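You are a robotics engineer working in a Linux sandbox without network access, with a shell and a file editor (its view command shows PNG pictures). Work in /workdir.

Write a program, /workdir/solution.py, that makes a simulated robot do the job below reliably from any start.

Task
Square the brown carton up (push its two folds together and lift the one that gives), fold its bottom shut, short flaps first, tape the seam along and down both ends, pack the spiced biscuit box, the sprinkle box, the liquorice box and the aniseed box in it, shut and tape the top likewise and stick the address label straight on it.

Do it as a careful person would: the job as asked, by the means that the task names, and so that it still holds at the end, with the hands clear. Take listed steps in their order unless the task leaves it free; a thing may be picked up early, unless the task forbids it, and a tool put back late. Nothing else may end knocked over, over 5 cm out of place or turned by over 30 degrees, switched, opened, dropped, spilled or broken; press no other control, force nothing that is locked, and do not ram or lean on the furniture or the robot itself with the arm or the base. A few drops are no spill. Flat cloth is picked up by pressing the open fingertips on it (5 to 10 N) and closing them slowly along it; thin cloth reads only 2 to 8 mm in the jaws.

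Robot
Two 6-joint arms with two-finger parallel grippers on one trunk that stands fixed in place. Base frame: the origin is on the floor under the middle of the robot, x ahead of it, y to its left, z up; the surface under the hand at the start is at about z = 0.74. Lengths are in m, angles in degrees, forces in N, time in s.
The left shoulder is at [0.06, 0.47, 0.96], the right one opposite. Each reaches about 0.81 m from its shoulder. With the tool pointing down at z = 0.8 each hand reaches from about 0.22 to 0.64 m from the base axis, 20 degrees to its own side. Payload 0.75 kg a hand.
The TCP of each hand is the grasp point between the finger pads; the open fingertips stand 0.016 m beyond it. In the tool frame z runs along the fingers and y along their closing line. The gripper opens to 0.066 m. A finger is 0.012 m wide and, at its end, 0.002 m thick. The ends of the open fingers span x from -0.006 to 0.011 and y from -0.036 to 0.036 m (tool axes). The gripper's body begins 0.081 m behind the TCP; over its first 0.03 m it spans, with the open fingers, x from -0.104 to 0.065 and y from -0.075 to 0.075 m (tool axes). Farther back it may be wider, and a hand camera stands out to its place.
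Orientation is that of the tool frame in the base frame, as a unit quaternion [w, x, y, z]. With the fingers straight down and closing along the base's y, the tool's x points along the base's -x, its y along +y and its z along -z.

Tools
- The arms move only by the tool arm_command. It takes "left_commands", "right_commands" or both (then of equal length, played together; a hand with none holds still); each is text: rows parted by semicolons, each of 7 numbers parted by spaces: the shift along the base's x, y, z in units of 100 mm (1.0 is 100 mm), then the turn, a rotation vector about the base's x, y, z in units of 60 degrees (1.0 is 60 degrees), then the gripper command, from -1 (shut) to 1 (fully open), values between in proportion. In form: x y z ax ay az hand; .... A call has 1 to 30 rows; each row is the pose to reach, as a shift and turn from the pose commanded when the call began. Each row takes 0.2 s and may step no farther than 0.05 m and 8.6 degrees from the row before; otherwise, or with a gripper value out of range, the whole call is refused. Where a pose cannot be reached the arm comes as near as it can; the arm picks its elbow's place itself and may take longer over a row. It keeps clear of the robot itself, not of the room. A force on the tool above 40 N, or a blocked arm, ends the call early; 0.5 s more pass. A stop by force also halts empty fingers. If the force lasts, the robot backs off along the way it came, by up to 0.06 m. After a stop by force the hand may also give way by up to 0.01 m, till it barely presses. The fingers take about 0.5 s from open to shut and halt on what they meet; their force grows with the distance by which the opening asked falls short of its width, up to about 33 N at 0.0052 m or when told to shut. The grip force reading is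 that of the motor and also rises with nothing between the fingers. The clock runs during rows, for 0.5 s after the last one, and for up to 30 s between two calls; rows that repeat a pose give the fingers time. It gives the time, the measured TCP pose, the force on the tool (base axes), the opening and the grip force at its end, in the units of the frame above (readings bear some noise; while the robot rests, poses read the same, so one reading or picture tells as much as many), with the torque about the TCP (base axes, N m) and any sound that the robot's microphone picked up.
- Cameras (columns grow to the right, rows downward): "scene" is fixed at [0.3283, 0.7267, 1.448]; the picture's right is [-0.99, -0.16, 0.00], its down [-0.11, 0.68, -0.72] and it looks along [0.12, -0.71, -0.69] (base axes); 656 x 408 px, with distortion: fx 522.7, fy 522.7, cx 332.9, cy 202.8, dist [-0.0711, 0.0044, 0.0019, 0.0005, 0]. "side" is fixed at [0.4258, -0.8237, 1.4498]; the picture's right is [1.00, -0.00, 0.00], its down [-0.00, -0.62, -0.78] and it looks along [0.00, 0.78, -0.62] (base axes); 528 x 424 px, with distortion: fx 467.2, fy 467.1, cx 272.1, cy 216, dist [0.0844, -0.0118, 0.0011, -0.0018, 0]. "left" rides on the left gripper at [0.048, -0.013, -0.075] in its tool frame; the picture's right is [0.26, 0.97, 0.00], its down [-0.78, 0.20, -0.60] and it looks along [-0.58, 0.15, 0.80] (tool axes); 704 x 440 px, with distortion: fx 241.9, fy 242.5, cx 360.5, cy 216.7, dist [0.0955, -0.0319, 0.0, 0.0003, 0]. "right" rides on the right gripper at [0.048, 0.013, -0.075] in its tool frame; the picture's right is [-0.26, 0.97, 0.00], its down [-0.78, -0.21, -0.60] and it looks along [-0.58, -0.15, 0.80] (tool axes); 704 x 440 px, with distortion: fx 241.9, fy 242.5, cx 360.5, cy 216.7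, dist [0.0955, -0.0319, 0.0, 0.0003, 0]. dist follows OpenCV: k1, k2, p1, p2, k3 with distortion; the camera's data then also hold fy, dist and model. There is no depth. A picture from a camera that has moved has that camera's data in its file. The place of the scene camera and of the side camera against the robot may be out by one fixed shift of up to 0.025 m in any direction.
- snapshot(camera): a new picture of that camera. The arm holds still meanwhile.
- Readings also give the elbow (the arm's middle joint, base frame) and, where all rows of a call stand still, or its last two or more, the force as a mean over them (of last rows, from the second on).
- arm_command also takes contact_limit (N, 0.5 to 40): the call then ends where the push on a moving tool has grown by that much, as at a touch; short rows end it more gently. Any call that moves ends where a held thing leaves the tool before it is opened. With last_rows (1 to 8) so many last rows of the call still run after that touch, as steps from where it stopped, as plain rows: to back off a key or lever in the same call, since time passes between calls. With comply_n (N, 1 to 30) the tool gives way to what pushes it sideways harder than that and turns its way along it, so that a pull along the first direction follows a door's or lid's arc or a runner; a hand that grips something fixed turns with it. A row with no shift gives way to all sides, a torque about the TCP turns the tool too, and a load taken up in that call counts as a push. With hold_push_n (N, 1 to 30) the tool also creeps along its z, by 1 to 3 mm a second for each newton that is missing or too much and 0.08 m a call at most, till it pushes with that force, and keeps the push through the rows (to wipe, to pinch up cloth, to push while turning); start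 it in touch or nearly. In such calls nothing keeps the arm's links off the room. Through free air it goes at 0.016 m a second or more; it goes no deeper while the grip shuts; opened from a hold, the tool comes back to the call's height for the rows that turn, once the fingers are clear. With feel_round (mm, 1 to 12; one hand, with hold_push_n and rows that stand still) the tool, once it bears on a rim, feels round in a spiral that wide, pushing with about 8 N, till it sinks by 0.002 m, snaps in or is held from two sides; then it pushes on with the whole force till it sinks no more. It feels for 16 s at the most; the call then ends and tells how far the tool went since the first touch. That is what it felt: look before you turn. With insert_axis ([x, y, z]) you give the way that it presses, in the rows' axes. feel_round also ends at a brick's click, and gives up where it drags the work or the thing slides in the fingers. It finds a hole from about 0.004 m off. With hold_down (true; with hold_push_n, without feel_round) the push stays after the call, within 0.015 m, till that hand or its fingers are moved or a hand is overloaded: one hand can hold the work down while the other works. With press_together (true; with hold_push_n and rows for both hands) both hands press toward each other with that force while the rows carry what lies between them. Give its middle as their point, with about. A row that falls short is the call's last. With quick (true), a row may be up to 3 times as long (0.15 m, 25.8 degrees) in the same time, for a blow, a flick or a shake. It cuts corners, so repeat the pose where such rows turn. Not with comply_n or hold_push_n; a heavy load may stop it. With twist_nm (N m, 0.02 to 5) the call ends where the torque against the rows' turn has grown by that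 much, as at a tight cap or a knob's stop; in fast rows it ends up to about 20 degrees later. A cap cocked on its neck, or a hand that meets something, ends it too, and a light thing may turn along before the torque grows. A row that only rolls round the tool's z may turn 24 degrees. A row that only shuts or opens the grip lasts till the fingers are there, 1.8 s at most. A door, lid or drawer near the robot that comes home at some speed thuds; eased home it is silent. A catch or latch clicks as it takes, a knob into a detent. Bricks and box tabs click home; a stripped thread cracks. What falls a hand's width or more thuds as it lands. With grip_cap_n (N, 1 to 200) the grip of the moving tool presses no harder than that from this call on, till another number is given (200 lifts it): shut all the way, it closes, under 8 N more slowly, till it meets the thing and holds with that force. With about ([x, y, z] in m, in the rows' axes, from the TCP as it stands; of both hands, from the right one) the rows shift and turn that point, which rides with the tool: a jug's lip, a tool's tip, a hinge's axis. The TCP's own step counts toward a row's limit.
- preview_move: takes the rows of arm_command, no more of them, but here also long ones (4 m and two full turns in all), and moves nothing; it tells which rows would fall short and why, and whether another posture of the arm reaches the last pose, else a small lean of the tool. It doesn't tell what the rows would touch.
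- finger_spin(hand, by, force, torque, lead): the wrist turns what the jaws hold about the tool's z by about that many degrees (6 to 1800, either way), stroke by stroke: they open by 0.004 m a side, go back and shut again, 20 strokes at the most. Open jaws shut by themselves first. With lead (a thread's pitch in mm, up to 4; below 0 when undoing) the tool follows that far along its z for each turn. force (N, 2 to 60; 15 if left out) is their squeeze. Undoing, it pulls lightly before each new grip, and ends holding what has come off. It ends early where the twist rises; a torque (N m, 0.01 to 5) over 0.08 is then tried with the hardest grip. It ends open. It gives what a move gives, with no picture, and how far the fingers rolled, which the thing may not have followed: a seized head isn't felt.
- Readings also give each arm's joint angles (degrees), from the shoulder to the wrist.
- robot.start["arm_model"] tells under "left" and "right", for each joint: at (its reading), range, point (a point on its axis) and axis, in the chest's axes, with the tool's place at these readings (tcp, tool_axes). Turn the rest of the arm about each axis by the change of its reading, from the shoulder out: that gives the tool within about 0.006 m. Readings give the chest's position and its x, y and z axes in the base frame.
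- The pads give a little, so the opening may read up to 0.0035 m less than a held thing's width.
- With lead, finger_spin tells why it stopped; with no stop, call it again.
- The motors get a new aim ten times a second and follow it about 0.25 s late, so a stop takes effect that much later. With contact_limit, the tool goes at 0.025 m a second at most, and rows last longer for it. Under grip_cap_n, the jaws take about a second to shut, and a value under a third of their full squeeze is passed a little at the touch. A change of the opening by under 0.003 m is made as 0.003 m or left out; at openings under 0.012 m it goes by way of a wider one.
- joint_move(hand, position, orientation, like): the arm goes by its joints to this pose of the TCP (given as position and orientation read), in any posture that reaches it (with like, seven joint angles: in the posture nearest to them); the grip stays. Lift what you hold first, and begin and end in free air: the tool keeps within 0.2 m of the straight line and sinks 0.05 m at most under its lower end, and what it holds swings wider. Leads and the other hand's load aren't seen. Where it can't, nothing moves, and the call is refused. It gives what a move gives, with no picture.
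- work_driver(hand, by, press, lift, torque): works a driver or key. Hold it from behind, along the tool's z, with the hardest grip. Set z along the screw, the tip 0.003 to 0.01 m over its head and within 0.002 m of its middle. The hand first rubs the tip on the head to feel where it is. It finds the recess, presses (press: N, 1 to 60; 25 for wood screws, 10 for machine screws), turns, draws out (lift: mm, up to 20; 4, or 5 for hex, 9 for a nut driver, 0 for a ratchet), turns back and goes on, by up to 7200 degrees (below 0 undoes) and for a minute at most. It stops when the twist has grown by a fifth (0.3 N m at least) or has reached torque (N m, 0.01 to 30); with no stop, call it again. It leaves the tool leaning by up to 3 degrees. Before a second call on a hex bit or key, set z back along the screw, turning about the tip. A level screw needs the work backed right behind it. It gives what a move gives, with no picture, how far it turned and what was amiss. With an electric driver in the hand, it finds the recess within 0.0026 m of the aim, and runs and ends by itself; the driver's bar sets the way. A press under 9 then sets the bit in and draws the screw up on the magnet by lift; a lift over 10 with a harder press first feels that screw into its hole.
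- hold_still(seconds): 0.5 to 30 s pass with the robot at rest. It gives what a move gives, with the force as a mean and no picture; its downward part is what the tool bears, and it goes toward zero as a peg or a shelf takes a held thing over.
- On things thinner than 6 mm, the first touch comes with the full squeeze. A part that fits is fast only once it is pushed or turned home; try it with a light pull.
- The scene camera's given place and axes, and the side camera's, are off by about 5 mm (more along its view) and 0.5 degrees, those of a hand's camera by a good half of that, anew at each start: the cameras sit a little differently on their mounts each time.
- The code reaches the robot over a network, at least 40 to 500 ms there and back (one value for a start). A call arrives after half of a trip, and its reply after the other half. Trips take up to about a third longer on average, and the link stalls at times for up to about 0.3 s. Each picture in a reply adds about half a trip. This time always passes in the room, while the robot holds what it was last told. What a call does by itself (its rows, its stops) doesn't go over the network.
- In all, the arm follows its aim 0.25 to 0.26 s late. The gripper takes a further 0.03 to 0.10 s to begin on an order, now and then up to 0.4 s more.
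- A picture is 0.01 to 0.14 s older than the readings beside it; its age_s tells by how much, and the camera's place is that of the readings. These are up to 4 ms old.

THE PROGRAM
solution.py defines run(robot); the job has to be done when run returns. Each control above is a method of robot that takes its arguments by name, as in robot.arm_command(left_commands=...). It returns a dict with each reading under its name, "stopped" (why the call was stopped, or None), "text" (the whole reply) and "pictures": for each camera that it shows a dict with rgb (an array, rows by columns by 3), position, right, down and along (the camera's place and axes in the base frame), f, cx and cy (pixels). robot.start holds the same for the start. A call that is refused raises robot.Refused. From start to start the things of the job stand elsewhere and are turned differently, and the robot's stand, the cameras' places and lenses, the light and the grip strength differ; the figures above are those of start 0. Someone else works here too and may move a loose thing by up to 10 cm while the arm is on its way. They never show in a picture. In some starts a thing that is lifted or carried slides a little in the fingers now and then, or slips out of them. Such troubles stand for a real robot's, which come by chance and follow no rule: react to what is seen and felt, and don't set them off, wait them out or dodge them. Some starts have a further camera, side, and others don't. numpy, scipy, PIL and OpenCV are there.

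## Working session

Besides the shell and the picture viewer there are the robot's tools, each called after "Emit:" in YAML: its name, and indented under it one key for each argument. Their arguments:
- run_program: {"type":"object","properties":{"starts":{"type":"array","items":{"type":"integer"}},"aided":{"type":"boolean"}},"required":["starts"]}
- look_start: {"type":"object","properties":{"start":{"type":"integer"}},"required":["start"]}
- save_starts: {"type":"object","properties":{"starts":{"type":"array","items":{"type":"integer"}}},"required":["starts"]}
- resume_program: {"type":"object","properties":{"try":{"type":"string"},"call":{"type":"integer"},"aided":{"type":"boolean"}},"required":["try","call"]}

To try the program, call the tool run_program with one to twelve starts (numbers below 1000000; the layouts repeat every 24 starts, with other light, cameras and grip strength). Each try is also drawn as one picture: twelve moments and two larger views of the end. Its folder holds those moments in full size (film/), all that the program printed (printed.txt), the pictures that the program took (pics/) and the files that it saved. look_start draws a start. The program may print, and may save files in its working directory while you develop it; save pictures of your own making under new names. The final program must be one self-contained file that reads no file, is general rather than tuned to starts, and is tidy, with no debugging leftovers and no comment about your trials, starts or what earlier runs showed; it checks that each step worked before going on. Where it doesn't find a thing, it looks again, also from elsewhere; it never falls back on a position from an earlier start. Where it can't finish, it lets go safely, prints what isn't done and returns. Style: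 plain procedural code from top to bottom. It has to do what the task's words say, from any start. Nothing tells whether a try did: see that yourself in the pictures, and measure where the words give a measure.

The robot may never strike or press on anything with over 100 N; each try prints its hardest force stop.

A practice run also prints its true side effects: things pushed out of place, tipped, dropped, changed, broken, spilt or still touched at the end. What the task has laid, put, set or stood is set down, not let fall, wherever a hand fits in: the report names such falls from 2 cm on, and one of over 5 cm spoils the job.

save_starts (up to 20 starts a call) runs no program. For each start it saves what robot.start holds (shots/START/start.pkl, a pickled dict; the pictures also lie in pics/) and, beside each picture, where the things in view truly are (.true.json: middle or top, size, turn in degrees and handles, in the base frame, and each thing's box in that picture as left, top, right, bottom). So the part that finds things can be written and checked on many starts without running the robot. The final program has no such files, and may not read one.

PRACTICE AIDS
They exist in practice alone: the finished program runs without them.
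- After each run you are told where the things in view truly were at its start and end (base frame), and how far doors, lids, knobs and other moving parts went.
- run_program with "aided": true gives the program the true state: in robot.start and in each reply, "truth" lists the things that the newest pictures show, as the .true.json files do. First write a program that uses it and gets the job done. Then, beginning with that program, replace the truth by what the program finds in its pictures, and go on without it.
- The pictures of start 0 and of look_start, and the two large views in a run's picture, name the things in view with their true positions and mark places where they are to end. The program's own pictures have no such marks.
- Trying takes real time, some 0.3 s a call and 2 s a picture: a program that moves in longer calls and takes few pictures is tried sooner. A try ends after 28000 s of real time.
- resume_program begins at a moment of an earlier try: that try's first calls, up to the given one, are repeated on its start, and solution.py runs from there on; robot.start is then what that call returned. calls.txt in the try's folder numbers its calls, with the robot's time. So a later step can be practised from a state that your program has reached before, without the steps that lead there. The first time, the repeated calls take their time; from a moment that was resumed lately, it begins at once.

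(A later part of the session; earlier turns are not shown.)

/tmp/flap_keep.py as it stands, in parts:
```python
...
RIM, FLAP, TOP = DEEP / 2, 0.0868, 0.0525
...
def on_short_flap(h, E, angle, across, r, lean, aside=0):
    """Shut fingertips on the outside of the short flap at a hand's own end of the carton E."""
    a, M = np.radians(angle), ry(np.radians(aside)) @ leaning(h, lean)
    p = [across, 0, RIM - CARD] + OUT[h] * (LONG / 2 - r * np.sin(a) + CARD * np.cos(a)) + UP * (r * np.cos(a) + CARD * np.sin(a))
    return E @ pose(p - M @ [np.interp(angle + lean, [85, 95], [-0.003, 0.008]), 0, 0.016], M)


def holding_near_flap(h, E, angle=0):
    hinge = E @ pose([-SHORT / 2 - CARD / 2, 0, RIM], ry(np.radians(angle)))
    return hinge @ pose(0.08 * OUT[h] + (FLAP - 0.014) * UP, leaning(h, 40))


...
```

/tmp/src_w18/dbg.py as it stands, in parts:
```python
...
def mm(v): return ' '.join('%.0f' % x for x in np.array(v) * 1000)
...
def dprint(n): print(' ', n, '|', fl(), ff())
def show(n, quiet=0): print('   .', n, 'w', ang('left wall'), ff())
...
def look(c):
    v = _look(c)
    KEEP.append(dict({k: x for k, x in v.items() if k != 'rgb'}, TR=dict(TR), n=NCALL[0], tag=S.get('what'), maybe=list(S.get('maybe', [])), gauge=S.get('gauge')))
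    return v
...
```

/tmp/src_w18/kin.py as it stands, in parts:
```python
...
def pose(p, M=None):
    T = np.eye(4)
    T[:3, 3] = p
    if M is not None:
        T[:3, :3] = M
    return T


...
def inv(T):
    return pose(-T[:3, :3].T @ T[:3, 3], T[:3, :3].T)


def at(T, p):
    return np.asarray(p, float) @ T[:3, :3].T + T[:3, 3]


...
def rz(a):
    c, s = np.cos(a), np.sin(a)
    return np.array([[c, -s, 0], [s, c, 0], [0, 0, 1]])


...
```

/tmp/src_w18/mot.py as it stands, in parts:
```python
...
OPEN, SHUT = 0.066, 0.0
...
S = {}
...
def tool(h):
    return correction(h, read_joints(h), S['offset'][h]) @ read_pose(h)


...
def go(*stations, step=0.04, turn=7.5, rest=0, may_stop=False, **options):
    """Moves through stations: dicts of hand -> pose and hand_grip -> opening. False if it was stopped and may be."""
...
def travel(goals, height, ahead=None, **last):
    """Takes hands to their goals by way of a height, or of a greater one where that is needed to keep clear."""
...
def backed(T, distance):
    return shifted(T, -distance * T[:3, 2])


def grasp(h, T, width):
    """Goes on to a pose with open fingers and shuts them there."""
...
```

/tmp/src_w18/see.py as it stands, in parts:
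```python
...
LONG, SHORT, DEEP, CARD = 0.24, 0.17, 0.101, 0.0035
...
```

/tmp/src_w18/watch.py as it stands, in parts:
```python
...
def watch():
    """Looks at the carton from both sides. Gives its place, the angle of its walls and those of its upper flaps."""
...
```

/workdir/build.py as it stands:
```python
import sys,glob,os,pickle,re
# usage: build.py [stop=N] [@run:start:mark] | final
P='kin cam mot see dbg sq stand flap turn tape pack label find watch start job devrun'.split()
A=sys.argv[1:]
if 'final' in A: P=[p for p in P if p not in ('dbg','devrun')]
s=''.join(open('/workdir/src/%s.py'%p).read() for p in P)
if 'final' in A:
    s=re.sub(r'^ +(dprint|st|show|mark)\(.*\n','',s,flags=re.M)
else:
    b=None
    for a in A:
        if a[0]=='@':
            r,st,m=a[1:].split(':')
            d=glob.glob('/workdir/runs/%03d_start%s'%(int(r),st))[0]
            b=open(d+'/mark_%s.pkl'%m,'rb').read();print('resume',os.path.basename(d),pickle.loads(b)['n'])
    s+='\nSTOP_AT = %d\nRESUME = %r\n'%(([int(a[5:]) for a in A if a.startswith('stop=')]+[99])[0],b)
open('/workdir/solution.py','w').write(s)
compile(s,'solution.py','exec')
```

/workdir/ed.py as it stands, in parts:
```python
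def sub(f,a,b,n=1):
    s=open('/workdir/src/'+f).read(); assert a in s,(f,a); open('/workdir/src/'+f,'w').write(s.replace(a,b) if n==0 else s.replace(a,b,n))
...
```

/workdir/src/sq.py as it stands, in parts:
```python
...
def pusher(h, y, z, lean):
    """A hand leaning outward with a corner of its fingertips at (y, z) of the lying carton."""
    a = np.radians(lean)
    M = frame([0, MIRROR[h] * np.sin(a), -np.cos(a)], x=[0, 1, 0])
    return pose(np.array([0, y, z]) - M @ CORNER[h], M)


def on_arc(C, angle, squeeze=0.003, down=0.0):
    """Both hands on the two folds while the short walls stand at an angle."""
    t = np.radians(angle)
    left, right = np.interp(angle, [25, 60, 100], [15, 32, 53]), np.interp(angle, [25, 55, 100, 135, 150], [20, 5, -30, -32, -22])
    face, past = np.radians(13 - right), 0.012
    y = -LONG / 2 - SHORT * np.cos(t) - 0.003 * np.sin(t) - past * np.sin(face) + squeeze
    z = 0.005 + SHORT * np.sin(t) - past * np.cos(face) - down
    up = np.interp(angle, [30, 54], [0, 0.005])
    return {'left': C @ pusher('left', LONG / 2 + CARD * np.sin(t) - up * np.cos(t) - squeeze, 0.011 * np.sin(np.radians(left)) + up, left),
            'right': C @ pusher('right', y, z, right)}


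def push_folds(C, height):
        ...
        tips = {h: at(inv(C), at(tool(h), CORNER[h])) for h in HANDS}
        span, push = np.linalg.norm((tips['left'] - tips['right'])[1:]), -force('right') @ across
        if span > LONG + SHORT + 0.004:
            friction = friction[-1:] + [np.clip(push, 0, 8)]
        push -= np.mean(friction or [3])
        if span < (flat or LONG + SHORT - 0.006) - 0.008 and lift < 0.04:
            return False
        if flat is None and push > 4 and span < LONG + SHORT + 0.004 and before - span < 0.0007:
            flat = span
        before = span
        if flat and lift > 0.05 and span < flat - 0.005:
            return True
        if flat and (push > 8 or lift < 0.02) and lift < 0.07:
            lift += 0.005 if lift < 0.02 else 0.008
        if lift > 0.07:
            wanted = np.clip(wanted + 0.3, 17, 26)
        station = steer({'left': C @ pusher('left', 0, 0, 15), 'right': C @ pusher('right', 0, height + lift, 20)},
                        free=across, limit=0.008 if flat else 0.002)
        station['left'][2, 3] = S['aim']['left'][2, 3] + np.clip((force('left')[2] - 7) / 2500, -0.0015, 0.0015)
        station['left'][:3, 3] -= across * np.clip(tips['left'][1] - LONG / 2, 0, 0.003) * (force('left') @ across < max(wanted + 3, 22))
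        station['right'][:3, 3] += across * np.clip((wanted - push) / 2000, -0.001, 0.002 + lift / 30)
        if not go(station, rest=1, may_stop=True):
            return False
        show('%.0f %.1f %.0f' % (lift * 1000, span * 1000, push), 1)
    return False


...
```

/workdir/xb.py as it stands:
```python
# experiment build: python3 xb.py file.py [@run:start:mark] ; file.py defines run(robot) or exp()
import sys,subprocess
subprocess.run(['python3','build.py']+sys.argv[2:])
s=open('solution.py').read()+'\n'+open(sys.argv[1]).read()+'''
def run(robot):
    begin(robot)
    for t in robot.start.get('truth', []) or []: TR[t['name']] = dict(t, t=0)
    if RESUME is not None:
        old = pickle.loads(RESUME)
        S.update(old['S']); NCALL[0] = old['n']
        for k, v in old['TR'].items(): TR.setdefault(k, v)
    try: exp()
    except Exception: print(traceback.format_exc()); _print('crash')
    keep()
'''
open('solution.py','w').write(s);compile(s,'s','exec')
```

```bash
cd /workdir && cut -c1-190 runs/144_start1020/log.txt | awk '!/^[0-9]+ +\. / || NR<45' | head -120
```

```text
77 == 5 square the carton up t=148
82   watch q0.79 lying [283 -33] y-1 a5 [ 1  8  0 -6] ERR -0 5 y0.3 | C[286 -36 742] y-90 t0 w2 L0 R-0~ F0~ B0~ F[ 6 -3  1][3 0 1]
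87   bare [0. 0. 0. 0.] | C[286 -36 742] y-90 t0 w2 L0 R-0 F0 B0 F[ 0 -1  3][2 0 4]
96   dragged 1 10 | C[367 36 742] y-90 t0 w2 L0 R-0 F0 B0 F[-6  0 15][-8 -9 11]
102   watch q0.82 lying [362 41] y0 a5 [ 2  2 -2  6] ERR -4 8 y1.0 | C[367 36 742] y-90 t0 w2 L0~ R-0 F0~ B0~ F[ 0 -1 -3][ 1  2 -3]
109   bare [0.031 0.    0.    0.   ] | C[367 36 742] y-90 t0 w2 L0 R-0~ F0~ B0 F[ 1 -1  2][ 0 -1  2]
115    . 0 430.6 -2 w 2 F[-2  2  1][-2 -2  0]
116    . 0 424.7 1 w 2 F[-5  7  8][-3 -2  2]
117    . 0 420.7 0 w 2 F[-4  6  5][-3 -2  2]
118    . 0 419.0 -0 w 2 F[-6 10 12][-2 -3  2]
119    . 0 417.1 0 w 2 F[-3  2  3][-1 -2  1]
120    . 0 408.6 -0 w 2 F[-6  5  6][-4 -2  2]
121    . 0 407.6 0 w 2 F[-9  7 11][-4 -4  2]
122    . 0 405.9 1 w 2 F[-4  4  1][-4 -4  0]
123    . 0 405.3 2 w 2 F[1 1 6][-5 -5  1]
124    . 0 404.8 2 w 2 F[2 2 9][-2 -4  3]
125    . 0 404.6 2 w 2 F[4 1 5][-4 -6  2]
126    . 0 404.6 3 w 2 F[3 1 7][-4 -6  2]
127    . 0 404.6 4 w 2 F[3 2 6][-3 -7  3]
128    . 5 404.6 5 w 2 F[3 2 9][ 3 -4 -3]
129    . 10 404.2 2 w 2 F[2 4 7][ 2 -6 -4]
130    . 15 404.1 4 w 2 F[2 5 6][ 2 -8 -4]
131    . 20 404.0 6 w 6 F[1 7 7][ 1 -9 -5]
132    . 20 403.4 7 w 8 F[-4 12 10][  4 -10  -3]
133    . 20 402.6 8 w 8 F[-3 12  8][  0 -11  -2]
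134    . 28 402.3 9 w 10 F[-2 14  5][ -1 -14  -3]
135    . 36 401.9 12 w 13 F[-3 16 11][  0 -11  -3]
136    . 44 401.0 9 w 16 F[ 0 15  4][  1 -12  -2]
137    . 52 399.4 10 w 18 F[-2 18 12][  0 -12  -3]
138   half | C[372 48 744] y-91 t1 w49 L0 R-0~ F0 B0 F[1 5 1][-3 -8  3]
139   STOP stopped in row 7 (left hand): the force on the tool passed its limit at 40 N (the readings are from after the 
139 Trouble: a move was cut short: stopped in row 7 (left hand): the force on the tool passed its limit at 40 N (the readings are from after the stop); the commanded pose is now the measured
150   watch q0.74 lying [383 12] y3 a11 [ 2  1 -1  2] ERR -4 13 y0.3 | C[389 3 742] y-86 t0 w7 L0 R-0~ F0~ B0~ F[-5  2  0][-5  0 -2]
155   watch q0.92 lying [385 -0] y3 a7 [ 6 -2 -6  2] ERR -2 0 y-0.2 | C[389 3 742] y-86 t0 w7 L0 R-0 F0 B0 F[ 4 -2  0][ 5 -1  2]
160   bare [0. 0. 0. 0.] | C[389 3 742] y-86 t0 w7 L0 R-0 F0 B0 F[ 1 -1  2][0 0 2]
167   dragged -4 -0 | C[381 47 742] y-88 t0 w2 L0 R-0 F0 B0 F[ 2 -6  6][-1 -7 11]
173   watch q0.87 lying [376 44] y2 a2 [ 6 -2 -8  8] ERR -3 -1 y0.8 | C[381 48 742] y-88 t0 w2 L0~ R-0 F0~ B0~ F[ 0  0 -2][ 0  1 -3]
181   bare [0. 0. 0. 0.] | C[381 48 742] y-88 t0 w2 L0 R-0 F0~ B0~ F[1 0 2][0 1 2]
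187    . 0 430.3 0 w 2 F[-3  3  2][-3 -1  0]
188    . 0 422.9 0 w 2 F[-6 10 12][-4 -2  2]
189    . 0 420.5 1 w 2 F[-3  4  4][-3 -1  2]
190    . 0 416.0 -0 w 2 F[-5  7  8][-4 -3  1]
191    . 0 414.5 1 w 2 F[-3  6  7][-2 -2  2]
192    . 0 412.3 -0 w 2 F[0 3 8][-1 -2  2]
210   half | C[387 50 743] y-89 t1 w49 L0 R-0 F0~ B0~ F[1 4 1][-4 -8  2]
211   STOP stopped in row 6 (left hand): the force on the tool passed its limit at 45 N (the readings are from after the 
211 Trouble: a move was cut short: stopped in row 6 (left hand): the force on the tool passed its limit at 45 N (the readings are from after the stop); the commanded pose is now the measured
222   watch q0.76 lying [396 42] y3 a9 [ 4 -2 -2  5] ERR -3 11 y0.0 | C[400 34 742] y-86 t0 w6 L0 R-0~ F0 B0~ F[-7  2 -2][-6  1 -2]
227   bare [0. 0. 0. 0.] | C[400 34 742] y-86 t0 w6 L0 R-0 F0 B0 F[0 0 2][1 1 2]
233   dragged -1 -0 | C[383 41 742] y-89 t0 w2 L0 R-0 F0 B0 F[ 5 -4  2][6 3 6]
239   watch q0.84 lying [376 47] y1 a5 [ 3  6 -2  5] ERR -5 9 y1.1 | C[382 41 742] y-89 t0 w2 L0~ R-0 F0~ B0~ F[ 1  0 -2][ 0  0 -3]
247   bare [0.031 0.    0.    0.   ] | C[382 41 742] y-89 t0 w2 L0 R-0 F0~ B0 F[1 0 2][1 1 2]
275   half | C[388 52 744] y-89 t1 w50 L0 R-0 F0 B0 F[1 2 0][ -4 -10   3]
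276   MOVED since 272 blue tape gun [0.35, -0.4, 0.769] [0.351, -0.426, 0.769] -14.0 -26.0
278   103 | C[420 -91 742] y-84 t0 w8 L0 R-0 F0 B0 F[ 0 -1  2][-3 -5 -1]
280   142 | C[420 -91 742] y-84 t0 w8 L0 R-0 F0 B0 F[ 1 -1 -2][-2 -2  2]
288   watch q0.78 lying [411 -85] y5 a11 [ 2  1 -1 19] ERR -5 10 y0.2 | C[420 -91 742] y-84 t0 w8 L0~ R-0~ F0~ B0 F[-6  2 -2][-4  0 -1]
293   bare [0. 0. 0. 0.] | C[420 -91 742] y-84 t0 w8 L0 R-0~ F0 B0 F[0 1 2][1 0 2]
303   dragged -6 5 | C[390 34 742] y-89 t0 w2 L0 R-0~ F0 B0 F[ 2 -4 12][ -2 -10  13]
309   watch q0.80 lying [385 40] y1 a4 [ 2  0 -2  8] ERR -4 8 y1.1 | C[390 35 742] y-89 t0 w2 L0~ R-0 F0~ B0~ F[ 0 -1 -2][-2  1 -2]
316   bare [0.031 0.    0.    0.   ] | C[390 35 742] y-89 t0 w2 L0 R-0~ F0~ B0 F[1 0 1][1 0 2]
344   half | C[396 46 743] y-89 t1 w50 L0 R-0~ F0 B0 F[2 3 0][-3 -8  3]
345   STOP stopped in row 7 (left hand): the force on the tool passed its limit at 40 N (the readings are from after the 
345 Trouble: a move was cut short: stopped in row 7 (left hand): the force on the tool passed its limit at 40 N (the readings are from after the stop); the commanded pose is now the measured
356   watch q0.79 lying [404 16] y3 a10 [ 2  0 -1  3] ERR -5 12 y0.1 | C[411 8 742] y-86 t0 w7 L0 R-0 F0~ B0~ F[-7  2 -2][-6  0 -2]
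361   bare [0. 0. 0. 0.] | C[411 8 742] y-86 t0 w7 L0 R-0 F0~ B0 F[ 1 -1  2][0 1 2]
368   dragged -5 -3 | C[385 35 742] y-88 t0 w2 L0 R-0 F0~ B0 F[ 6 -5  4][ 6 -1  8]
374   watch q0.81 lying [381 43] y1 a5 [ 2  1 -2  7] ERR -4 9 y0.8 | C[386 37 742] y-89 t0 w2 L0~ R-0 F0~ B0~ F[ 0 -1 -3][-1  2 -2]
382   bare [0.031 0.    0.    0.   ] | C[386 37 742] y-89 t0 w2 L0 R-0~ F0~ B0 F[1 0 2][1 1 1]
408   half | C[389 49 744] y-90 t1 w50 L0 R-0~ F0 B0 F[2 3 1][-4 -9  2]
409   STOP stopped in row 7 (left hand): the force on the tool passed its limit at 40 N (the readings are from after the 
409 Trouble: a move was cut short: stopped in row 7 (left hand): the force on the tool passed its limit at 40 N (the readings are from after the stop); the commanded pose is now the measured
420   watch q0.77 lying [392 28] y3 a10 [ 2  1 -1  2] ERR -5 12 y0.7 | C[399 20 742] y-87 t0 w6 L0 R-0 F0~ B0~ F[-6  2 -2][-6  0 -1]
425   bare [0. 0. 0. 0.] | C[399 20 742] y-87 t0 w6 L0 R-0 F0~ B0 F[ 2 -1  3][0 1 2]
432   dragged -4 -1 | C[387 36 742] y-88 t0 w2 L0 R-0 F0 B0 F[ 5 -5  6][ 6 -1  8]
438   watch q0.85 lying [381 42] y2 a5 [ 2 21 -2  6] ERR -3 8 y0.8 | C[386 37 742] y-88 t0 w2 L0~ R-0 F0~ B0~ F[ 0  0 -2][-1  0 -2]
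446   bare [0.031 0.    0.    0.   ] | C[386 37 742] y-88 t0 w2 L0 R-0 F0~ B0 F[ 1 -1  2][0 0 2]
477   half | C[392 48 743] y-88 t1 w48 L0 R-0 F0~ B0 F[1 4 1][-4 -8  2]
478   STOP stopped in row 6 (left hand): the force on the tool passed its limit at 40 N (the readings are from after the 
478 Trouble: a move was cut short: stopped in row 6 (left hand): the force on the tool passed its limit at 40 N (the readings are from after the stop); the commanded pose is now the measured
489   watch q0.77 lying [405 28] y4 a9 [ 2  3 -1  3] ERR -5 12 y0.4 | C[411 20 742] y-85 t0 w6 L0 R-0 F0~ B0~ F[-6  2 -2][-2 -1  1]
494   bare [0. 0. 0. 0.] | C[411 20 742] y-85 t0 w6 L0 R-0 F0~ B0 F[0 0 2][0 1 2]
501   dragged -4 -3 | C[386 38 742] y-88 t0 w2 L0 R-0 F0~ B0 F[ 5 -3  5][6 0 7]
507   watch q0.82 lying [379 47] y1 a5 [ 2  1 -2  6] ERR -4 9 y1.3 | C[385 41 742] y-89 t0 w2 L0~ R-0 F0~ B0~ F[ 0  0 -3][-1  0 -3]
515   bare [0.031 0.    0.    0.   ] | C[385 41 742] y-89 t0 w2 L0 R-0 F0~ B0 F[-1 -1  3][0 2 2]
542   half | C[387 54 744] y-89 t1 w49 L0 R-0 F0~ B0 F[2 3 0][-4 -8  3]
543   STOP stopped in row 8 (left hand): the force on the tool passed its limit at 40 N (the readings are from after the 
543 Trouble: a move was cut short: stopped in row 8 (left hand): the force on the tool passed its limit at 40 N (the readings are from after the stop); the commanded pose is now the measured
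554   watch q0.75 lying [387 21] y1 a9 [ 3  0 -2  1] ERR -3 11 y0.2 | C[392 14 742] y-88 t0 w7 L0 R-0~ F0~ B0~ F[-6  2 -2][-6  0 -2]
559   bare [0. 0. 0. 0.] | C[392 14 742] y-88 t0 w7 L0 R-0 F0~ B0 F[ 0 -1  1][0 1 3]
566   dragged -3 -1 | C[383 37 742] y-89 t0 w2 L0 R-0 F0~ B0 F[ 4 -6  5][-2 -8 11]
572   watch q0.82 lying [377 43] y1 a4 [ 2  1 -2  7] ERR -4 8 y1.0 | C[383 38 742] y-89 t0 w2 L0~ R-0 F0~ B0~ F[ 0  0 -2][ 0  0 -3]
580   bare [0.031 0.    0.    0.   ] | C[383 38 742] y-89 t0 w2 L0 R-0 F0~ B0 F[ 1 -1  1][1 1 1]
608   half | C[386 49 744] y-89 t1 w49 L0 R-0 F0~ B0 F[1 4 2][-4 -8  2]
609   STOP stopped in row 7 (left hand): the force on the tool passed its limit at 40 N (the readings are from after the 
609 Trouble: a move was cut short: stopped in row 7 (left hand): the force on the tool passed its limit at 40 N (the readings are from after the stop); the commanded pose is now the measured
609 NOT DONE square the carton up
```

View /workdir/runs/144_start1020/film.png

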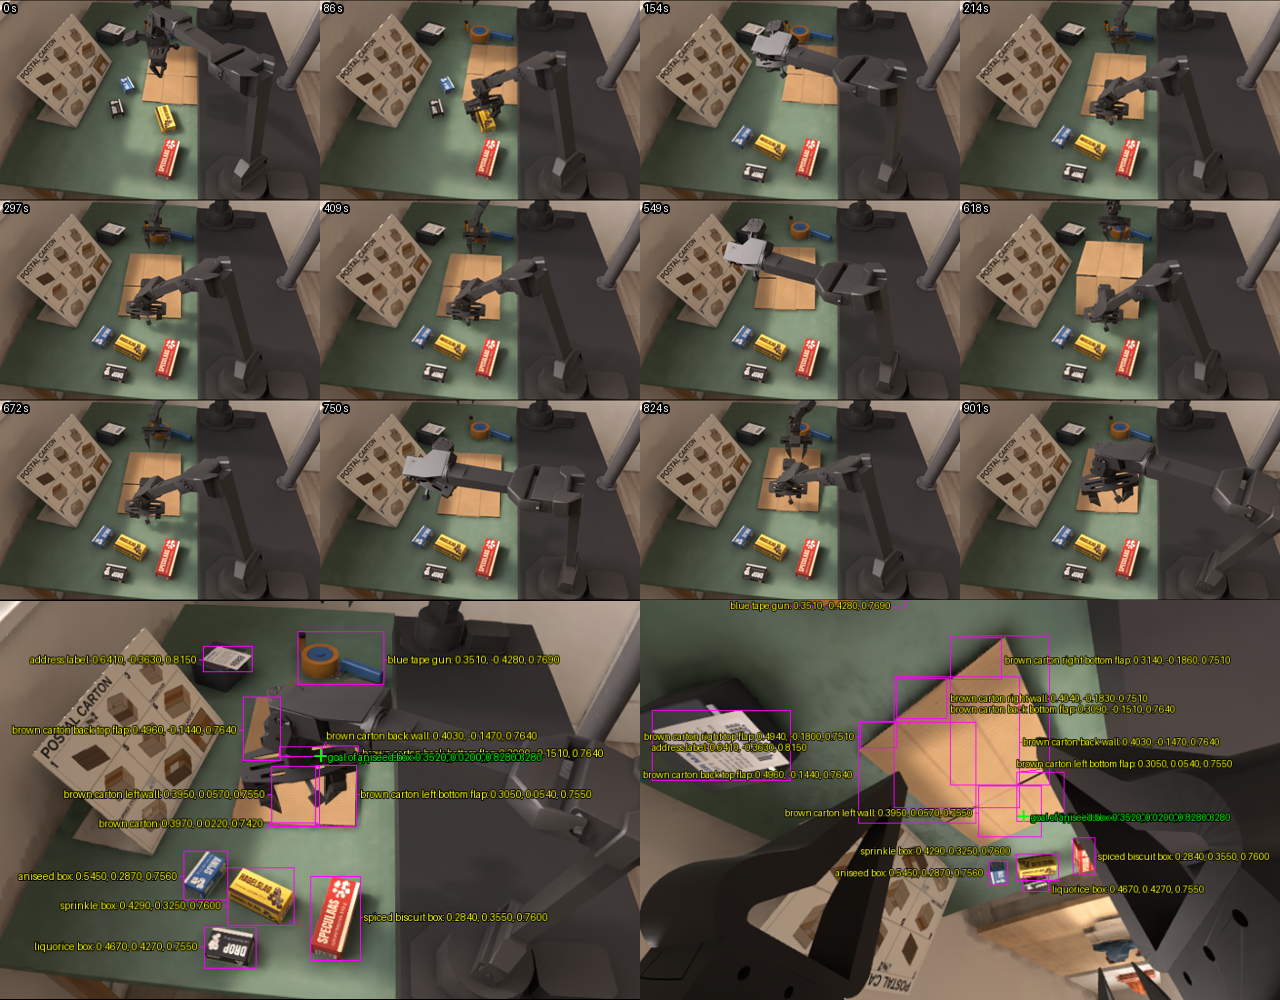

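```bash
cd /workdir && python3 - <<'E'
from ed import *
sub('sq.py',"show('%.0f %.1f %.0f' % (lift * 1000, span * 1000, push), 1)","show('%.0f %.1f %.0f z%.1f' % (lift * 1000, span * 1000, push, tips['left'][2] * 1000), 1)")
sub('sq.py',"""    up = np.interp(angle, [30, 54], [0, 0.005])
    return {'left': C @ pusher('left', LONG / 2 + CARD * np.sin(t) - up * np.cos(t) - squeeze, 0.011 * np.sin(np.radians(left)) + up, left),
""","""    up = np.interp(angle, [30, 54], [0, 0.005])
    low = S.get('floor', 0) + 0.011 * np.sin(np.radians(left))
    return {'left': C @ pusher('left', LONG / 2 + CARD * np.sin(t) - up * np.cos(t) - squeeze, low + up, left),
""")
sub('sq.py',"""            flat = span
""","""            flat, S['floor'] = span, np.clip(tips['left'][2] - 0.004, 0, 0.01)
""")
E
python3 build.py stop=7 @143:1020:5; grep -n "def calib\|def gauge\|TABLE" src/*.py | head -20
```

```text
resume 143_start1020 77
src/dbg.py:42:def gauged(p): return at(S.get('gauge', np.eye(4)), p)
src/devrun.py:9:        s = '%s [%s] y%.0f a%.0f %s' % ({TABLE: 'lying', TALL: 'tall', SQUAT: 'squat'}[level], mm(p[:2]), p[2], p[3], p[4:8].round().astype(int))
src/devrun.py:18:def calibrate(views, place, *a):
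src/e2.py:9:    C=pose([c['centre'][0],c['centre'][1],TABLE],rot(UP,c['yaw']+90))
src/find.py:110:    levels = TABLE + np.array([0.012, 0.028])
src/find.py:256:    levels = TABLE + own[:, 2].max() * np.array([0.2, 0.5, 0.8])
src/kin.py:17:TABLE = 0.74
src/kin.py:98:def level_pose(x, y, yaw, z=TABLE):
src/pack.py:60:    board = pose([S['label'][0, 3] + 0.28, 0.05, TABLE]), (0.4, 0.6, 0.35)
src/pack.py:110:    gun = shifted(S['tape gun'], (TABLE - GUN_LEVEL) * UP), (0.31, 0.13, 0.058)
src/pack.py:213:    moves = np.linspace(0, 1, 4) if level == TABLE and p[3] < 15 else [0]
src/see.py:112:def calibrate(views, place):
src/see.py:182:    score = sum(from_above(v, card_colour(v) - table_colour(v), TABLE + 0.01) for v in views)
src/start.py:11:        travel(dict(overlook(np.array([0.45, y, TABLE])) for y in (0.1, -0.1)), 0.95)
src/start.py:25:    travel(dict(overlook(np.array([0.5, y, TABLE])) for y in (0.3, -0.38)), 0.95)
src/start.py:36:    green = (np.max([from_above(v, table_colour(v), TABLE) for v in views], 0) > 0.5).astype(np.uint8)
src/tape.py:123:    return shifted(S['label'], (TABLE - LABEL_LEVEL) * UP) @ pose([0.012, 0, 0]), (0.15, 0.12, LABEL_LEVEL - TABLE)
src/turn.py:93:    start = shifted(E, (TABLE - E[2, 3]) * UP)
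src/turn.py:96:    elif E[2, 3] == TABLE:
src/watch.py:5:TALL, SQUAT = TABLE + RIM + FLAP, TABLE + TOP
```

Emit:
resume_program:
  try: "143_start1020"
  call: 77
  aided: true

```text
start 1020: the program ran to its end; ended at 296 s after 90 calls; force stops 0; side effects: none; picture: runs/145_start1020/film.png
truly, at the start (base frame, m): brown carton middle [0.286, -0.036, 0.742], turned -90.0 degrees; spiced biscuit box middle [0.284, 0.355, 0.76], turned -101.0 degrees; brown carton inside top [0.241, -0.036, 0.828], turned -90.0 degrees; sprinkle box middle [0.309, 0.18, 0.76], turned 111.0 degrees; liquorice box middle [0.524, 0.142, 0.755], turned -66.0 degrees; aniseed box middle [0.502, 0.004, 0.756], turned -58.0 degrees; address label middle [0.641, -0.363, 0.815], turned -111.0 degrees; brown carton front top flap middle [0.38, -0.037, 0.742], turned to 0.0 degrees (shut 90.0, open 0.0); brown carton left top flap middle [0.376, -0.001, 0.749], turned to 0.0 degrees (shut 90.0, open 0.0); brown carton back top flap middle [0.379, -0.206, 0.752], turned to 0.0 degrees (shut 90.0, open 0.0); brown carton left wall middle [0.286, -0.001, 0.749], turned to 2.0 degrees (shut 90.0, open 0.0); brown carton back wall middle [0.285, -0.206, 0.752], turned to 178.0 degrees (shut 90.0, open 0.0); brown carton right wall middle [0.285, -0.241, 0.745], turned to 2.0 degrees (shut 90.0, open 0.0); brown carton front bottom flap middle [0.192, -0.036, 0.742], turned to 0.0 degrees (shut 90.0, open 0.0); brown carton left bottom flap middle [0.196, -0.001, 0.749], turned to 0.0 degrees (shut 90.0, open 0.0); brown carton back bottom flap middle [0.192, -0.206, 0.752], turned to 0.0 degrees (shut 90.0, open 0.0)
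truly, at the end (base frame, m): brown carton middle [0.258, -0.119, 0.876], turned -69.0 degrees; spiced biscuit box middle [0.284, 0.355, 0.76], turned -101.0 degrees; brown carton inside top [0.339, -0.088, 0.921], turned -69.0 degrees; sprinkle box middle [0.429, 0.325, 0.76], turned 158.0 degrees; liquorice box middle [0.467, 0.427, 0.755], turned -6.0 degrees; aniseed box middle [0.545, 0.287, 0.756], turned 69.0 degrees; address label middle [0.641, -0.363, 0.815], turned -111.0 degrees; brown carton right bottom flap middle [0.386, -0.219, 0.966], turned to -0.1 degrees (shut 90.0, open 0.0); brown carton right wall middle [0.386, -0.219, 0.876], turned to 78.2 degrees (shut 90.0, open 0.0); brown carton front bottom flap middle [0.258, -0.119, 0.97], turned to -0.7 degrees (shut 90.0, open 0.0); brown carton back bottom flap middle [0.43, -0.091, 0.97], turned to -0.7 degrees (shut 90.0, open 0.0); brown carton right top flap middle [0.386, -0.219, 0.787], turned to 0.0 degrees (shut 90.0, open 0.0); brown carton back wall middle [0.429, -0.091, 0.876], turned to 101.8 degrees (shut 90.0, open 0.0); blue tape gun middle [0.35, -0.4, 0.769], turned -14.0 degrees; brown carton left bottom flap middle [0.301, 0.009, 0.966], turned to 0.1 degrees (shut 90.0, open 0.0); brown carton front top flap middle [0.259, -0.119, 0.783], turned to 0.9 degrees (shut 90.0, open 0.0)
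truly, parts that move: brown carton front top flap turns from 90 (shut) to 0 (open) degrees: 0 at the start, 0 to 0.9 on the way, 0.9 at the end; brown carton left top flap turns from 90 (shut) to 0 (open) degrees: 0 at the start, 0 to 0 on the way, 0 at the end; brown carton back top flap turns from 90 (shut) to 0 (open) degrees: 0 at the start, 0 to 3.9 on the way, 0.9 at the end; brown carton left wall turns from 90 (shut) to 0 (open) degrees: 2 at the start, 2 to 135 on the way, 78.2 at the end; brown carton back wall turns from 90 (shut) to 0 (open) degrees: 178 at the start, 45 to 178 on the way, 101.8 at the end; brown carton right wall turns from 90 (shut) to 0 (open) degrees: 2 at the start, 2 to 81.9 on the way, 78.2 at the end; brown carton front bottom flap turns from 90 (shut) to 0 (open) degrees: 0 at the start, -0.7 to 0.4 on the way, -0.7 at the end; brown carton left bottom flap turns from 90 (shut) to 0 (open) degrees: 0 at the start, 0 to 0.1 on the way, 0.1 at the end
```

```bash
cd /workdir && cut -c1-190 runs/145_start1020/log.txt | head -60; sed -n 60,175p src/see.py
```

```text
77 == 5 square the carton up t=148
82   watch q0.82 lying [283 -33] y-0 a5 [ 1  8  1 -6] ERR -0 5 y0.5 | C[286 -36 742] y-90 t0 w2 L0 R-0~ F0~ B0~ F[ 5 -3  1][5 0 1]
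87   bare [0. 0. 0. 0.] | C[286 -36 742] y-90 t0 w2 L0 R-0 F0 B0 F[ 0 -1  3][2 0 4]
96   dragged 1 10 | C[366 35 742] y-90 t0 w2 L0 R-0 F0 B0 F[-6  1 15][-8 -8 12]
102   watch q0.81 lying [361 40] y0 a4 [ 2  1 -2  7] ERR -4 8 y1.0 | C[367 35 742] y-90 t0 w2 L0~ R-0 F0~ B0~ F[-1  0 -2][ 1  1 -2]
109   bare [0.02 0.   0.   0.  ] | C[367 35 742] y-90 t0 w2 L0 R-0~ F0~ B0 F[1 0 2][1 0 2]
115    . 0 430.5 -1 z9.6 w 2 F[-5  8  7][-1 -1 -4]
116    . 0 428.9 1 z9.2 w 2 F[-4  8  7][ 4  0 -2]
117    . 0 422.8 -1 z9.4 w 2 F[-2  1  2][ 3  1 -2]
118    . 0 409.9 -1 z9.4 w 2 F[-7  5  7][-2 -2  1]
119    . 0 409.0 1 z9.4 w 2 F[-8  5 10][-3 -2  1]
120    . 0 407.8 2 z9.3 w 2 F[-3  3  0][-4 -2  2]
121    . 0 406.0 2 z9.3 w 2 F[-3  3  9][-2 -4  2]
122    . 0 405.4 3 z9.5 w 2 F[1 1 6][-4 -4  2]
123    . 0 404.8 3 z9.4 w 2 F[3 0 6][-2 -6  2]
124    . 5 404.8 5 z9.3 w 2 F[4 1 6][-1 -4 -4]
125    . 10 404.8 3 z9.2 w 2 F[2 4 8][ 0 -4 -4]
126    . 15 404.2 3 z9.3 w 2 F[3 1 6][ 0 -4 -4]
127    . 20 404.4 4 z9.3 w 2 F[2 3 7][ 0 -6 -4]
128    . 20 404.2 6 z9.3 w 2 F[2 6 8][ 1 -8 -4]
129    . 20 404.1 7 z9.3 w 3 F[0 7 8][-1 -8 -2]
130    . 20 403.9 8 z9.2 w 4 F[-3 10  7][ -2 -10  -1]
131    . 28 403.7 9 z9.2 w 10 F[-4 14 12][  3 -10  -2]
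132    . 36 402.3 10 z9.2 w 13 F[ 1 10  4][ 3 -9 -3]
133    . 44 401.3 9 z9.3 w 15 F[ 2 12 13][  0 -10  -3]
134    . 52 400.3 10 z9.1 w 18 F[6 8 4][  0 -11  -3]
135   half | C[368 48 744] y-90 t1 w49 L0 R-0~ F0 B0 F[ 4  2 -4][-3 -8  2]
138   103 | C[362 -84 748] y-89 t3 w102 L0 R-0~ F0 B0 F[-1  0  0][-2 -2 18]
140   142 | C[365 -98 742] y-90 t0 w135 L0 R-0~ F0 B0 F[ 0  0 -3][ 0 -4 31]
148   watch q0.87 lying [351 -148] y1 a82 [-5  0 -8  2] ERR -2 2 y1.3 | C[358 -147 742] y-89 t0 w82 L0 R-0 F0~ B0 F[-6  2 -2][-5  1  0]
148 == 6 stand the carton on end t=256
153   bare [0. 0. 0. 0.] | C[358 -147 742] y-89 t0 w82 L0 R-0 F0 B0 F[-4  2  0][ 1 -1  1]
154   flap 3.2 | C[347 -135 748] y-91 t5 w76 L0 R-0 F0 B-14 F[-3  2  0][-1 -1 -4]
161   watch q0.85 tall [338 -104] y20 a-13 [  0   3  -3 -11] ERR -4 4 y0.2 | C[258 -119 876] y-69 t90 w78 L0 R-0 F-1 B-1 F[ 0 -1 -3][6 0 2]


def across_edges(view, samples):
    """The pixels of edge samples and the directions from them into their faces."""
    p, along, inside = np.moveaxis(project(view, samples), 1, 0)
    n = (along - p)[:, ::-1] * [-1, 1]
    return p, n * (np.sign(((inside - p) * n).sum(1)) / (np.linalg.norm(n, axis=1) + 1e-9))[:, None]


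def find_edges(view, field, samples, reach, least=0.04):
    """Searches across each edge sample for the steepest rise of a field toward its inside."""
    p, n = across_edges(view, samples)
    s = np.arange(-reach - 3, reach + 3.01, 0.5)
    uv = p[:, None] + n[:, None] * s[:, None]
    seen = cv2.erode((sample(view['clear'], uv) > 0.99).astype(np.uint8), np.ones((1, 11), np.uint8), borderValue=0)
    rise = gaussian_filter1d(sample(field, uv), 1.5 if reach < 10 else 3, axis=1, order=1) * seen
    k = np.clip((rise * (1 - 0.4 * np.abs(s) / reach)).argmax(1), 1, len(s) - 2)
    i = np.arange(len(k))
    a, b, c = rise[i, k - 1], rise[i, k], rise[i, k + 1]
    good = np.flatnonzero((b > least) & (a > 0) & (c > 0))
    at_s = s[k] + np.clip(0.25 * (a - c) / np.minimum(a - 2 * b + c, -1e-6), -0.25, 0.25)
    return good, (p + n * at_s[:, None])[good], n[good]


def edge_misses(view, P, found, T=None):
    good, uv, n = found
    return np.nan_to_num(((project(view, P[good], T) - uv) * n).sum(1), nan=50.0)


def descend(misses, x, scale):
    """Robust steps toward the least misses, for unknowns that are scaled by how doubtful they are."""
    for _ in range(3):
        r = np.concatenate(misses(x))
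        J = np.array([np.concatenate(misses(x + d)) - r for d in np.eye(len(x)) * 0.01]).T / 0.01
        w = 1 / (1 + (r / scale) ** 2) / (4 * scale) ** 2
        x = x - np.linalg.solve(J.T @ (J * w[:, None]) + np.eye(len(x)), J.T @ (w * r) + x)
    return x


def flat_outline():
    """The upper outline of the flat carton, about the middle of its lower long wall."""
    low, high, a, d, c = 2 * CARD, 0.0132, LONG / 2, LONG / 2 - SHORT, -LONG / 2 - SHORT
    edges = [edge_samples([-0.05, a + 0.0005, low], [0.05, a + 0.0005, low], [0, -1, 0]),
             edge_samples([-0.05, c - 0.0005, high], [0.05, c - 0.0005, high], [0, 1, 0])]
    for s in (1, -1):
        edges += [edge_samples([s * 0.134, a - 0.003, low], [s * 0.134, d + 0.003, high], [-s, 0, 0]),
                  edge_samples([s * 0.1372, d - 0.003, high], [s * 0.1372, c + 0.003, high], [-s, 0, 0]),
                  edge_samples([s * 0.055, a - 0.003, low], [s * 0.133, a - 0.003, low], [0, -1, 0]),
                  edge_samples([s * 0.055, c + 0.003, high], [s * 0.137, c + 0.003, high], [0, 1, 0])]
    return np.concatenate(edges)


def calibrate(views, place):
    """Fits the flat carton's place, joint offsets and camera mounts to pictures of its outline."""
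    cameras = sorted({v['camera'] for v in views})
    outline, deck = flat_outline(), cuboid((-0.5, 0.18), (-1, 1), (0.86, 0.86))[-1:]
    spread = [60, 60, 20] + [1.2, 0.8, 0.8, 2.5, 2.5, 5, 7, 7, 0.7] * 2
    for camera in cameras:
        spread += [3.5, 3.5, 5, 0.3, 0.3, 0.3] if camera in HANDS else [15, 15, 15, 0.6, 0.6, 0.6]
    spread = np.array(spread)

    def unpack(x):
        x = x * spread
        C = level_pose(place[0] + x[0] / 1000, place[1] + x[1] / 1000, place[2] + x[2])
        return C, dict(zip(HANDS, x[3:21].reshape(2, 9))), dict(zip(cameras, x[21:].reshape(-1, 6)))

    def misses(x):
        C, offset, mount = unpack(x)
        P = at(C, outline[:, 0])
        return [edge_misses(v, P, f, camera_pose(v, offset.get(v['camera']), mount[v['camera']]))
                for v, f in zip(views, found)]

    x = np.zeros(len(spread))
    for reach in (50, 35, 20, 10, 5, 3):
        C, offset, mount = unpack(x)
        found = []
        for v in views:
            v['T'] = camera_pose(v, offset.get(v['camera']), mount[v['camera']])
            coarse = card_colour(v) * (1 - table_colour(v))
            samples = at(C, outline)
            samples[~in_sight(v, samples[:, 0], deck)] = np.nan
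            found.append(find_edges(v, coarse if reach > 8 else warmth(v), samples, reach))
        x = descend(misses, x, max(reach / 5, 0.5))
    agree = [int((np.abs(r) < 1).sum()) for r in misses(x)]
    dprint('agree %s' % agree)
    if np.percentile(agree, 25) < 30:
        raise RuntimeError('the pictures of the flat carton do not agree')
    return unpack(x)


CELL = 0.004
MAP_X, MAP_Y = np.meshgrid(np.arange(0.1, 0.9, CELL), np.arange(-0.76, 0.72, CELL))


def from_above(view, field, z):
    """A field of a picture laid out on a level over the table; 0 where it isn't seen."""
    colours(view)
    return sample(field * view['clear'], project(view, np.stack([MAP_X, MAP_Y, np.full(MAP_X.shape, z)], -1)))


def best_place(score, shape, reach, yaws, allowed=1):
    """Where a shape (a function of x and y) fits a map best: (fit, x, y, yaw)."""
    n = int(reach / CELL)
    X, Y = np.meshgrid(np.arange(-n, n + 1) * CELL, np.arange(-n, n + 1) * CELL)
    best = (-9.0,)
    for yaw in yaws:
        c, s = np.cos(np.radians(yaw)), np.sin(np.radians(yaw))
        kernel = shape(c * X + s * Y, c * Y - s * X).astype(np.float32)
        fit = cv2.filter2D(score, -1, kernel / np.abs(kernel).sum(), borderType=cv2.BORDER_CONSTANT) * allowed
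        k = fit.argmax()
        best = max(best, (fit.flat[k], MAP_X.flat[k], MAP_Y.flat[k], yaw))
    return best


def rectangle(length, width, rim):
    def shape(x, y):
```

```bash
cd /workdir && cat > x1.py <<'E'
def exp():
    E, shear, flaps = watch()
    E0=E
    E = E @ pose(SHORT / 2 * (np.eye(3) - rz(np.radians(shear)))[:, 0])
    hold, high = holding_near_flap('left', E, flaps[0]), E[2, 3] + RIM + FLAP + 0.04
    angs=list(range(-25, 66, 10))
    first = [on_short_flap('right', E, a, np.interp(a, [5, 45], [-0.064, -0.072]), 0.068, 25, 20) for a in angs]
    travel({'left': backed(hold, 0.05), 'right': first[0]}, high, {'left': [hold], 'right': first}, right_grip=SHUT)
    dprint('there')
    grasp('left', hold, CARD)
    for a,T in zip(angs,first):
        if not go({'right':T},step=0.012,may_stop=True): break
        tip=at(inv(E),at(tool('right'),[0,0,0.016])); want=at(inv(E),at(T,[0,0,0.016]))
        dprint('a%d want %s is %s'%(a,mm(want),mm(tip)))
        if a in (-25,-5,15,35,55): look('right'); look('scene')
E
python3 xb.py x1.py @143:1016:7
```

```text
resume 143_start1016 139
```

Emit:
resume_program:
  try: "143_start1016"
  call: 139
  aided: true

```text
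start 1016: the program ran to its end; ended at 257 s after 30 calls; force stops 1, the hardest at 40 N; side effects: parcel right bottom is still touched; parcel front bottom is still touched; picture: runs/146_start1016/film.png
truly, at the start (base frame, m): brown carton middle [0.391, -0.021, 0.742], turned -101.0 degrees; spiced biscuit box middle [0.254, 0.337, 0.76], turned 173.0 degrees; brown carton inside top [0.348, -0.013, 0.828], turned -101.0 degrees; sprinkle box middle [0.4, 0.193, 0.76], turned 94.0 degrees; liquorice box middle [0.532, 0.165, 0.755], turned 99.0 degrees; aniseed box middle [0.564, 0.299, 0.756], turned 118.0 degrees; address label middle [0.581, -0.33, 0.815], turned -74.0 degrees; blue tape gun middle [0.358, -0.486, 0.769], turned -3.0 degrees; label feeder middle [0.606, -0.323, 0.777], turned -74.0 degrees; brown carton left bottom flap middle [0.31, 0.031, 0.749], turned to 0.0 degrees (shut 90.0, open 0.0); brown carton left wall middle [0.398, 0.013, 0.749], turned to 2.0 degrees (shut 90.0, open 0.0); brown carton right top flap middle [0.44, -0.24, 0.745], turned to -0.0 degrees (shut 90.0, open 0.0); brown carton back top flap middle [0.451, -0.206, 0.752], turned to 0.0 degrees (shut 90.0, open 0.0); brown carton front bottom flap middle [0.299, -0.003, 0.742], turned to 0.0 degrees (shut 90.0, open 0.0); brown carton left top flap middle [0.486, -0.004, 0.749], turned to 0.0 degrees (shut 90.0, open 0.0); brown carton back wall middle [0.359, -0.188, 0.752], turned to 178.0 degrees (shut 90.0, open 0.0)
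truly, at the end (base frame, m): brown carton middle [0.284, -0.088, 0.876], turned -67.0 degrees; spiced biscuit box middle [0.254, 0.337, 0.76], turned 173.0 degrees; sprinkle box middle [0.421, 0.323, 0.76], turned 97.0 degrees; liquorice box middle [0.357, 0.44, 0.755], turned -156.0 degrees; aniseed box middle [0.564, 0.299, 0.756], turned 118.0 degrees; address label middle [0.581, -0.33, 0.815], turned -74.0 degrees; brown carton right bottom flap middle [0.416, -0.189, 0.966], turned to 2.8 degrees (shut 90.0, open 0.0); brown carton front bottom flap middle [0.286, -0.087, 0.97], turned to 3.1 degrees (shut 90.0, open 0.0); brown carton left bottom flap middle [0.324, 0.035, 0.966], turned to -0.5 degrees (shut 90.0, open 0.0); brown carton right wall middle [0.416, -0.191, 0.876], turned to 73.8 degrees (shut 90.0, open 0.0); brown carton left wall middle [0.324, 0.034, 0.876], turned to 73.8 degrees (shut 90.0, open 0.0); brown carton back bottom flap middle [0.457, -0.068, 0.97], turned to -0.8 degrees (shut 90.0, open 0.0); brown carton back wall middle [0.456, -0.068, 0.876], turned to 106.2 degrees (shut 90.0, open 0.0); brown carton right top flap middle [0.416, -0.191, 0.786], turned to 0.0 degrees (shut 90.0, open 0.0); brown carton left top flap middle [0.324, 0.034, 0.786], turned to 0.0 degrees (shut 90.0, open 0.0); brown carton front top flap middle [0.281, -0.09, 0.783], turned to -3.7 degrees (shut 90.0, open 0.0)
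truly, parts that move: brown carton left bottom flap turns from 90 (shut) to 0 (open) degrees: 0 at the start, -0.5 to 0.2 on the way, -0.5 at the end; brown carton left wall turns from 90 (shut) to 0 (open) degrees: 2 at the start, 2 to 135 on the way, 73.8 at the end; brown carton right top flap turns from 90 (shut) to 0 (open) degrees: -0 at the start, -0 to -0 on the way, 0 at the end; brown carton back top flap turns from 90 (shut) to 0 (open) degrees: 0 at the start, 0 to 1.8 on the way, 1.4 at the end; brown carton front bottom flap turns from 90 (shut) to 0 (open) degrees: 0 at the start, 0 to 3.3 on the way, 3.1 at the end; brown carton left top flap turns from 90 (shut) to 0 (open) degrees: 0 at the start, 0 to 0 on the way, 0 at the end; brown carton back wall turns from 90 (shut) to 0 (open) degrees: 178 at the start, 45 to 178 on the way, 106.2 at the end; brown carton back bottom flap turns from 90 (shut) to 0 (open) degrees: 0 at the start, -14.9 to 0.5 on the way, -0.8 at the end
```

```bash
cd /workdir && cut -c1-190 runs/146_start1016/log.txt; ls runs/146_start1016/pics | tail -16; cat sh.py | head -30
```

```text
144   watch q0.95 tall [345 -92] y16 a-10 [ 5 -1  4  1] ERR -3 2 y-0.3 | C[263 -105 876] y-73 t90 w79 L0 R-0 F-0 B-1 F[ 8 -4  4][7 0 2]
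145   there | C[263 -105 876] y-73 t90 w79 L0 R-0 F-0 B-1 F[ 0 -2  2][1 1 3]
149   grasp 2.5 | C[264 -100 876] y-73 t90 w79 L-0 R-0 F3 B-1 F[1 1 4][-1  0  2]
150   a-25 want -64 -155 106 is -65 -154 105 | C[264 -100 876] y-74 t90 w79 L-0 R-0 F3 B-1 F[1 0 3][0 0 2]
153   a-15 want -64 -144 111 is -65 -144 108 | C[264 -100 876] y-74 t90 w79 L-0 R-0 F3 B-1 F[1 0 4][-4 -1 -2]
154   a-5 want -64 -132 113 is -65 -131 112 | C[264 -100 876] y-74 t90 w79 L-0 R-0 F3 B-1 F[1 0 4][-4 -3 -1]
157   a5 want -64 -120 114 is -66 -123 112 | C[264 -100 876] y-73 t90 w79 L-0 R2 F3 B-1 F[0 2 4][-4 -6 -2]
158   a15 want -66 -108 112 is -62 -122 110 | C[267 -99 876] y-72 t90 w79 L-0 R2 F3 B-1 F[0 4 6][ -2 -10   0]
161   a25 want -68 -97 109 is -60 -118 108 | C[274 -96 876] y-68 t90 w76 L-0 R3 F3 B-1 F[0 4 8][  4 -12   4]
162   a35 want -70 -87 104 is -57 -117 106 | C[276 -95 876] y-68 t90 w76 L-0 R3 F3 B-1 F[0 5 8][  6 -17  14]
165   a45 want -72 -77 96 is -55 -115 103 | C[277 -93 876] y-68 t90 w75 L-0 R3 F3 B-1 F[ 0 10  8][  6 -22  18]
166   a55 want -72 -69 88 is -51 -114 95 | C[280 -91 876] y-67 t90 w74 L-0 R3 F3 B-1 F[-1 13  9][  6 -26  21]
169   STOP stopped in row 2 (right hand): the force on the tool passed its limit at 40 N (the readings are from after the
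180_right.json
180_right.png
181_scene.json
181_scene.png
184_right.json
184_right.png
185_scene.json
185_scene.png
188_right.json
188_right.png
189_scene.json
189_scene.png
192_right.json
192_right.png
193_scene.json
193_scene.png
# usage: sh.py run cols scale [index list or camera filter]
from dev import *
d=sorted(glob.glob('runs/%03d_*'%int(sys.argv[1].split(':')[0])))
if ':' in sys.argv[1]: d=[x for x in d if x.endswith('start'+sys.argv[1].split(':')[1])]
d=d[0]
fs=[f for f in sorted(glob.glob(d+'/pics/*.png')) if '/000_' not in f]
sel=sys.argv[4:]
if sel and sel[0]=='film': fs=sorted(glob.glob(d+'/film/*.png'));sel=sel[1:]
if sel and sel[0]=='own': fs=sorted(glob.glob(d+'/*.png')+glob.glob(d+'/*.jpg'));fs=[f for f in fs if 'film' not in f];sel=sel[1:]
if sel and not sel[0].lstrip('-').replace(':','').replace('-','').isdigit(): fs=[f for f in fs if sel[0] in os.path.basename(f)];sel=sel[1:]
if sel:
    o=[]
    for s in sel:
        if ':' in s: o+=fs[slice(*[int(x) if x else None for x in s.split(':')])]
        else: o.append(fs[int(s)])
    fs=o
print(len(fs))
mont([gam(cv2.imread(f),0.75) for f in fs],'v/a.png',int(sys.argv[2]),float(sys.argv[3]),[os.path.basename(f) for f in fs])
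```

```bash
cd /workdir && python3 sh.py 146:1016 2 1.0 -8 -7 -6 -5 -4 -3
```

```text
6
```

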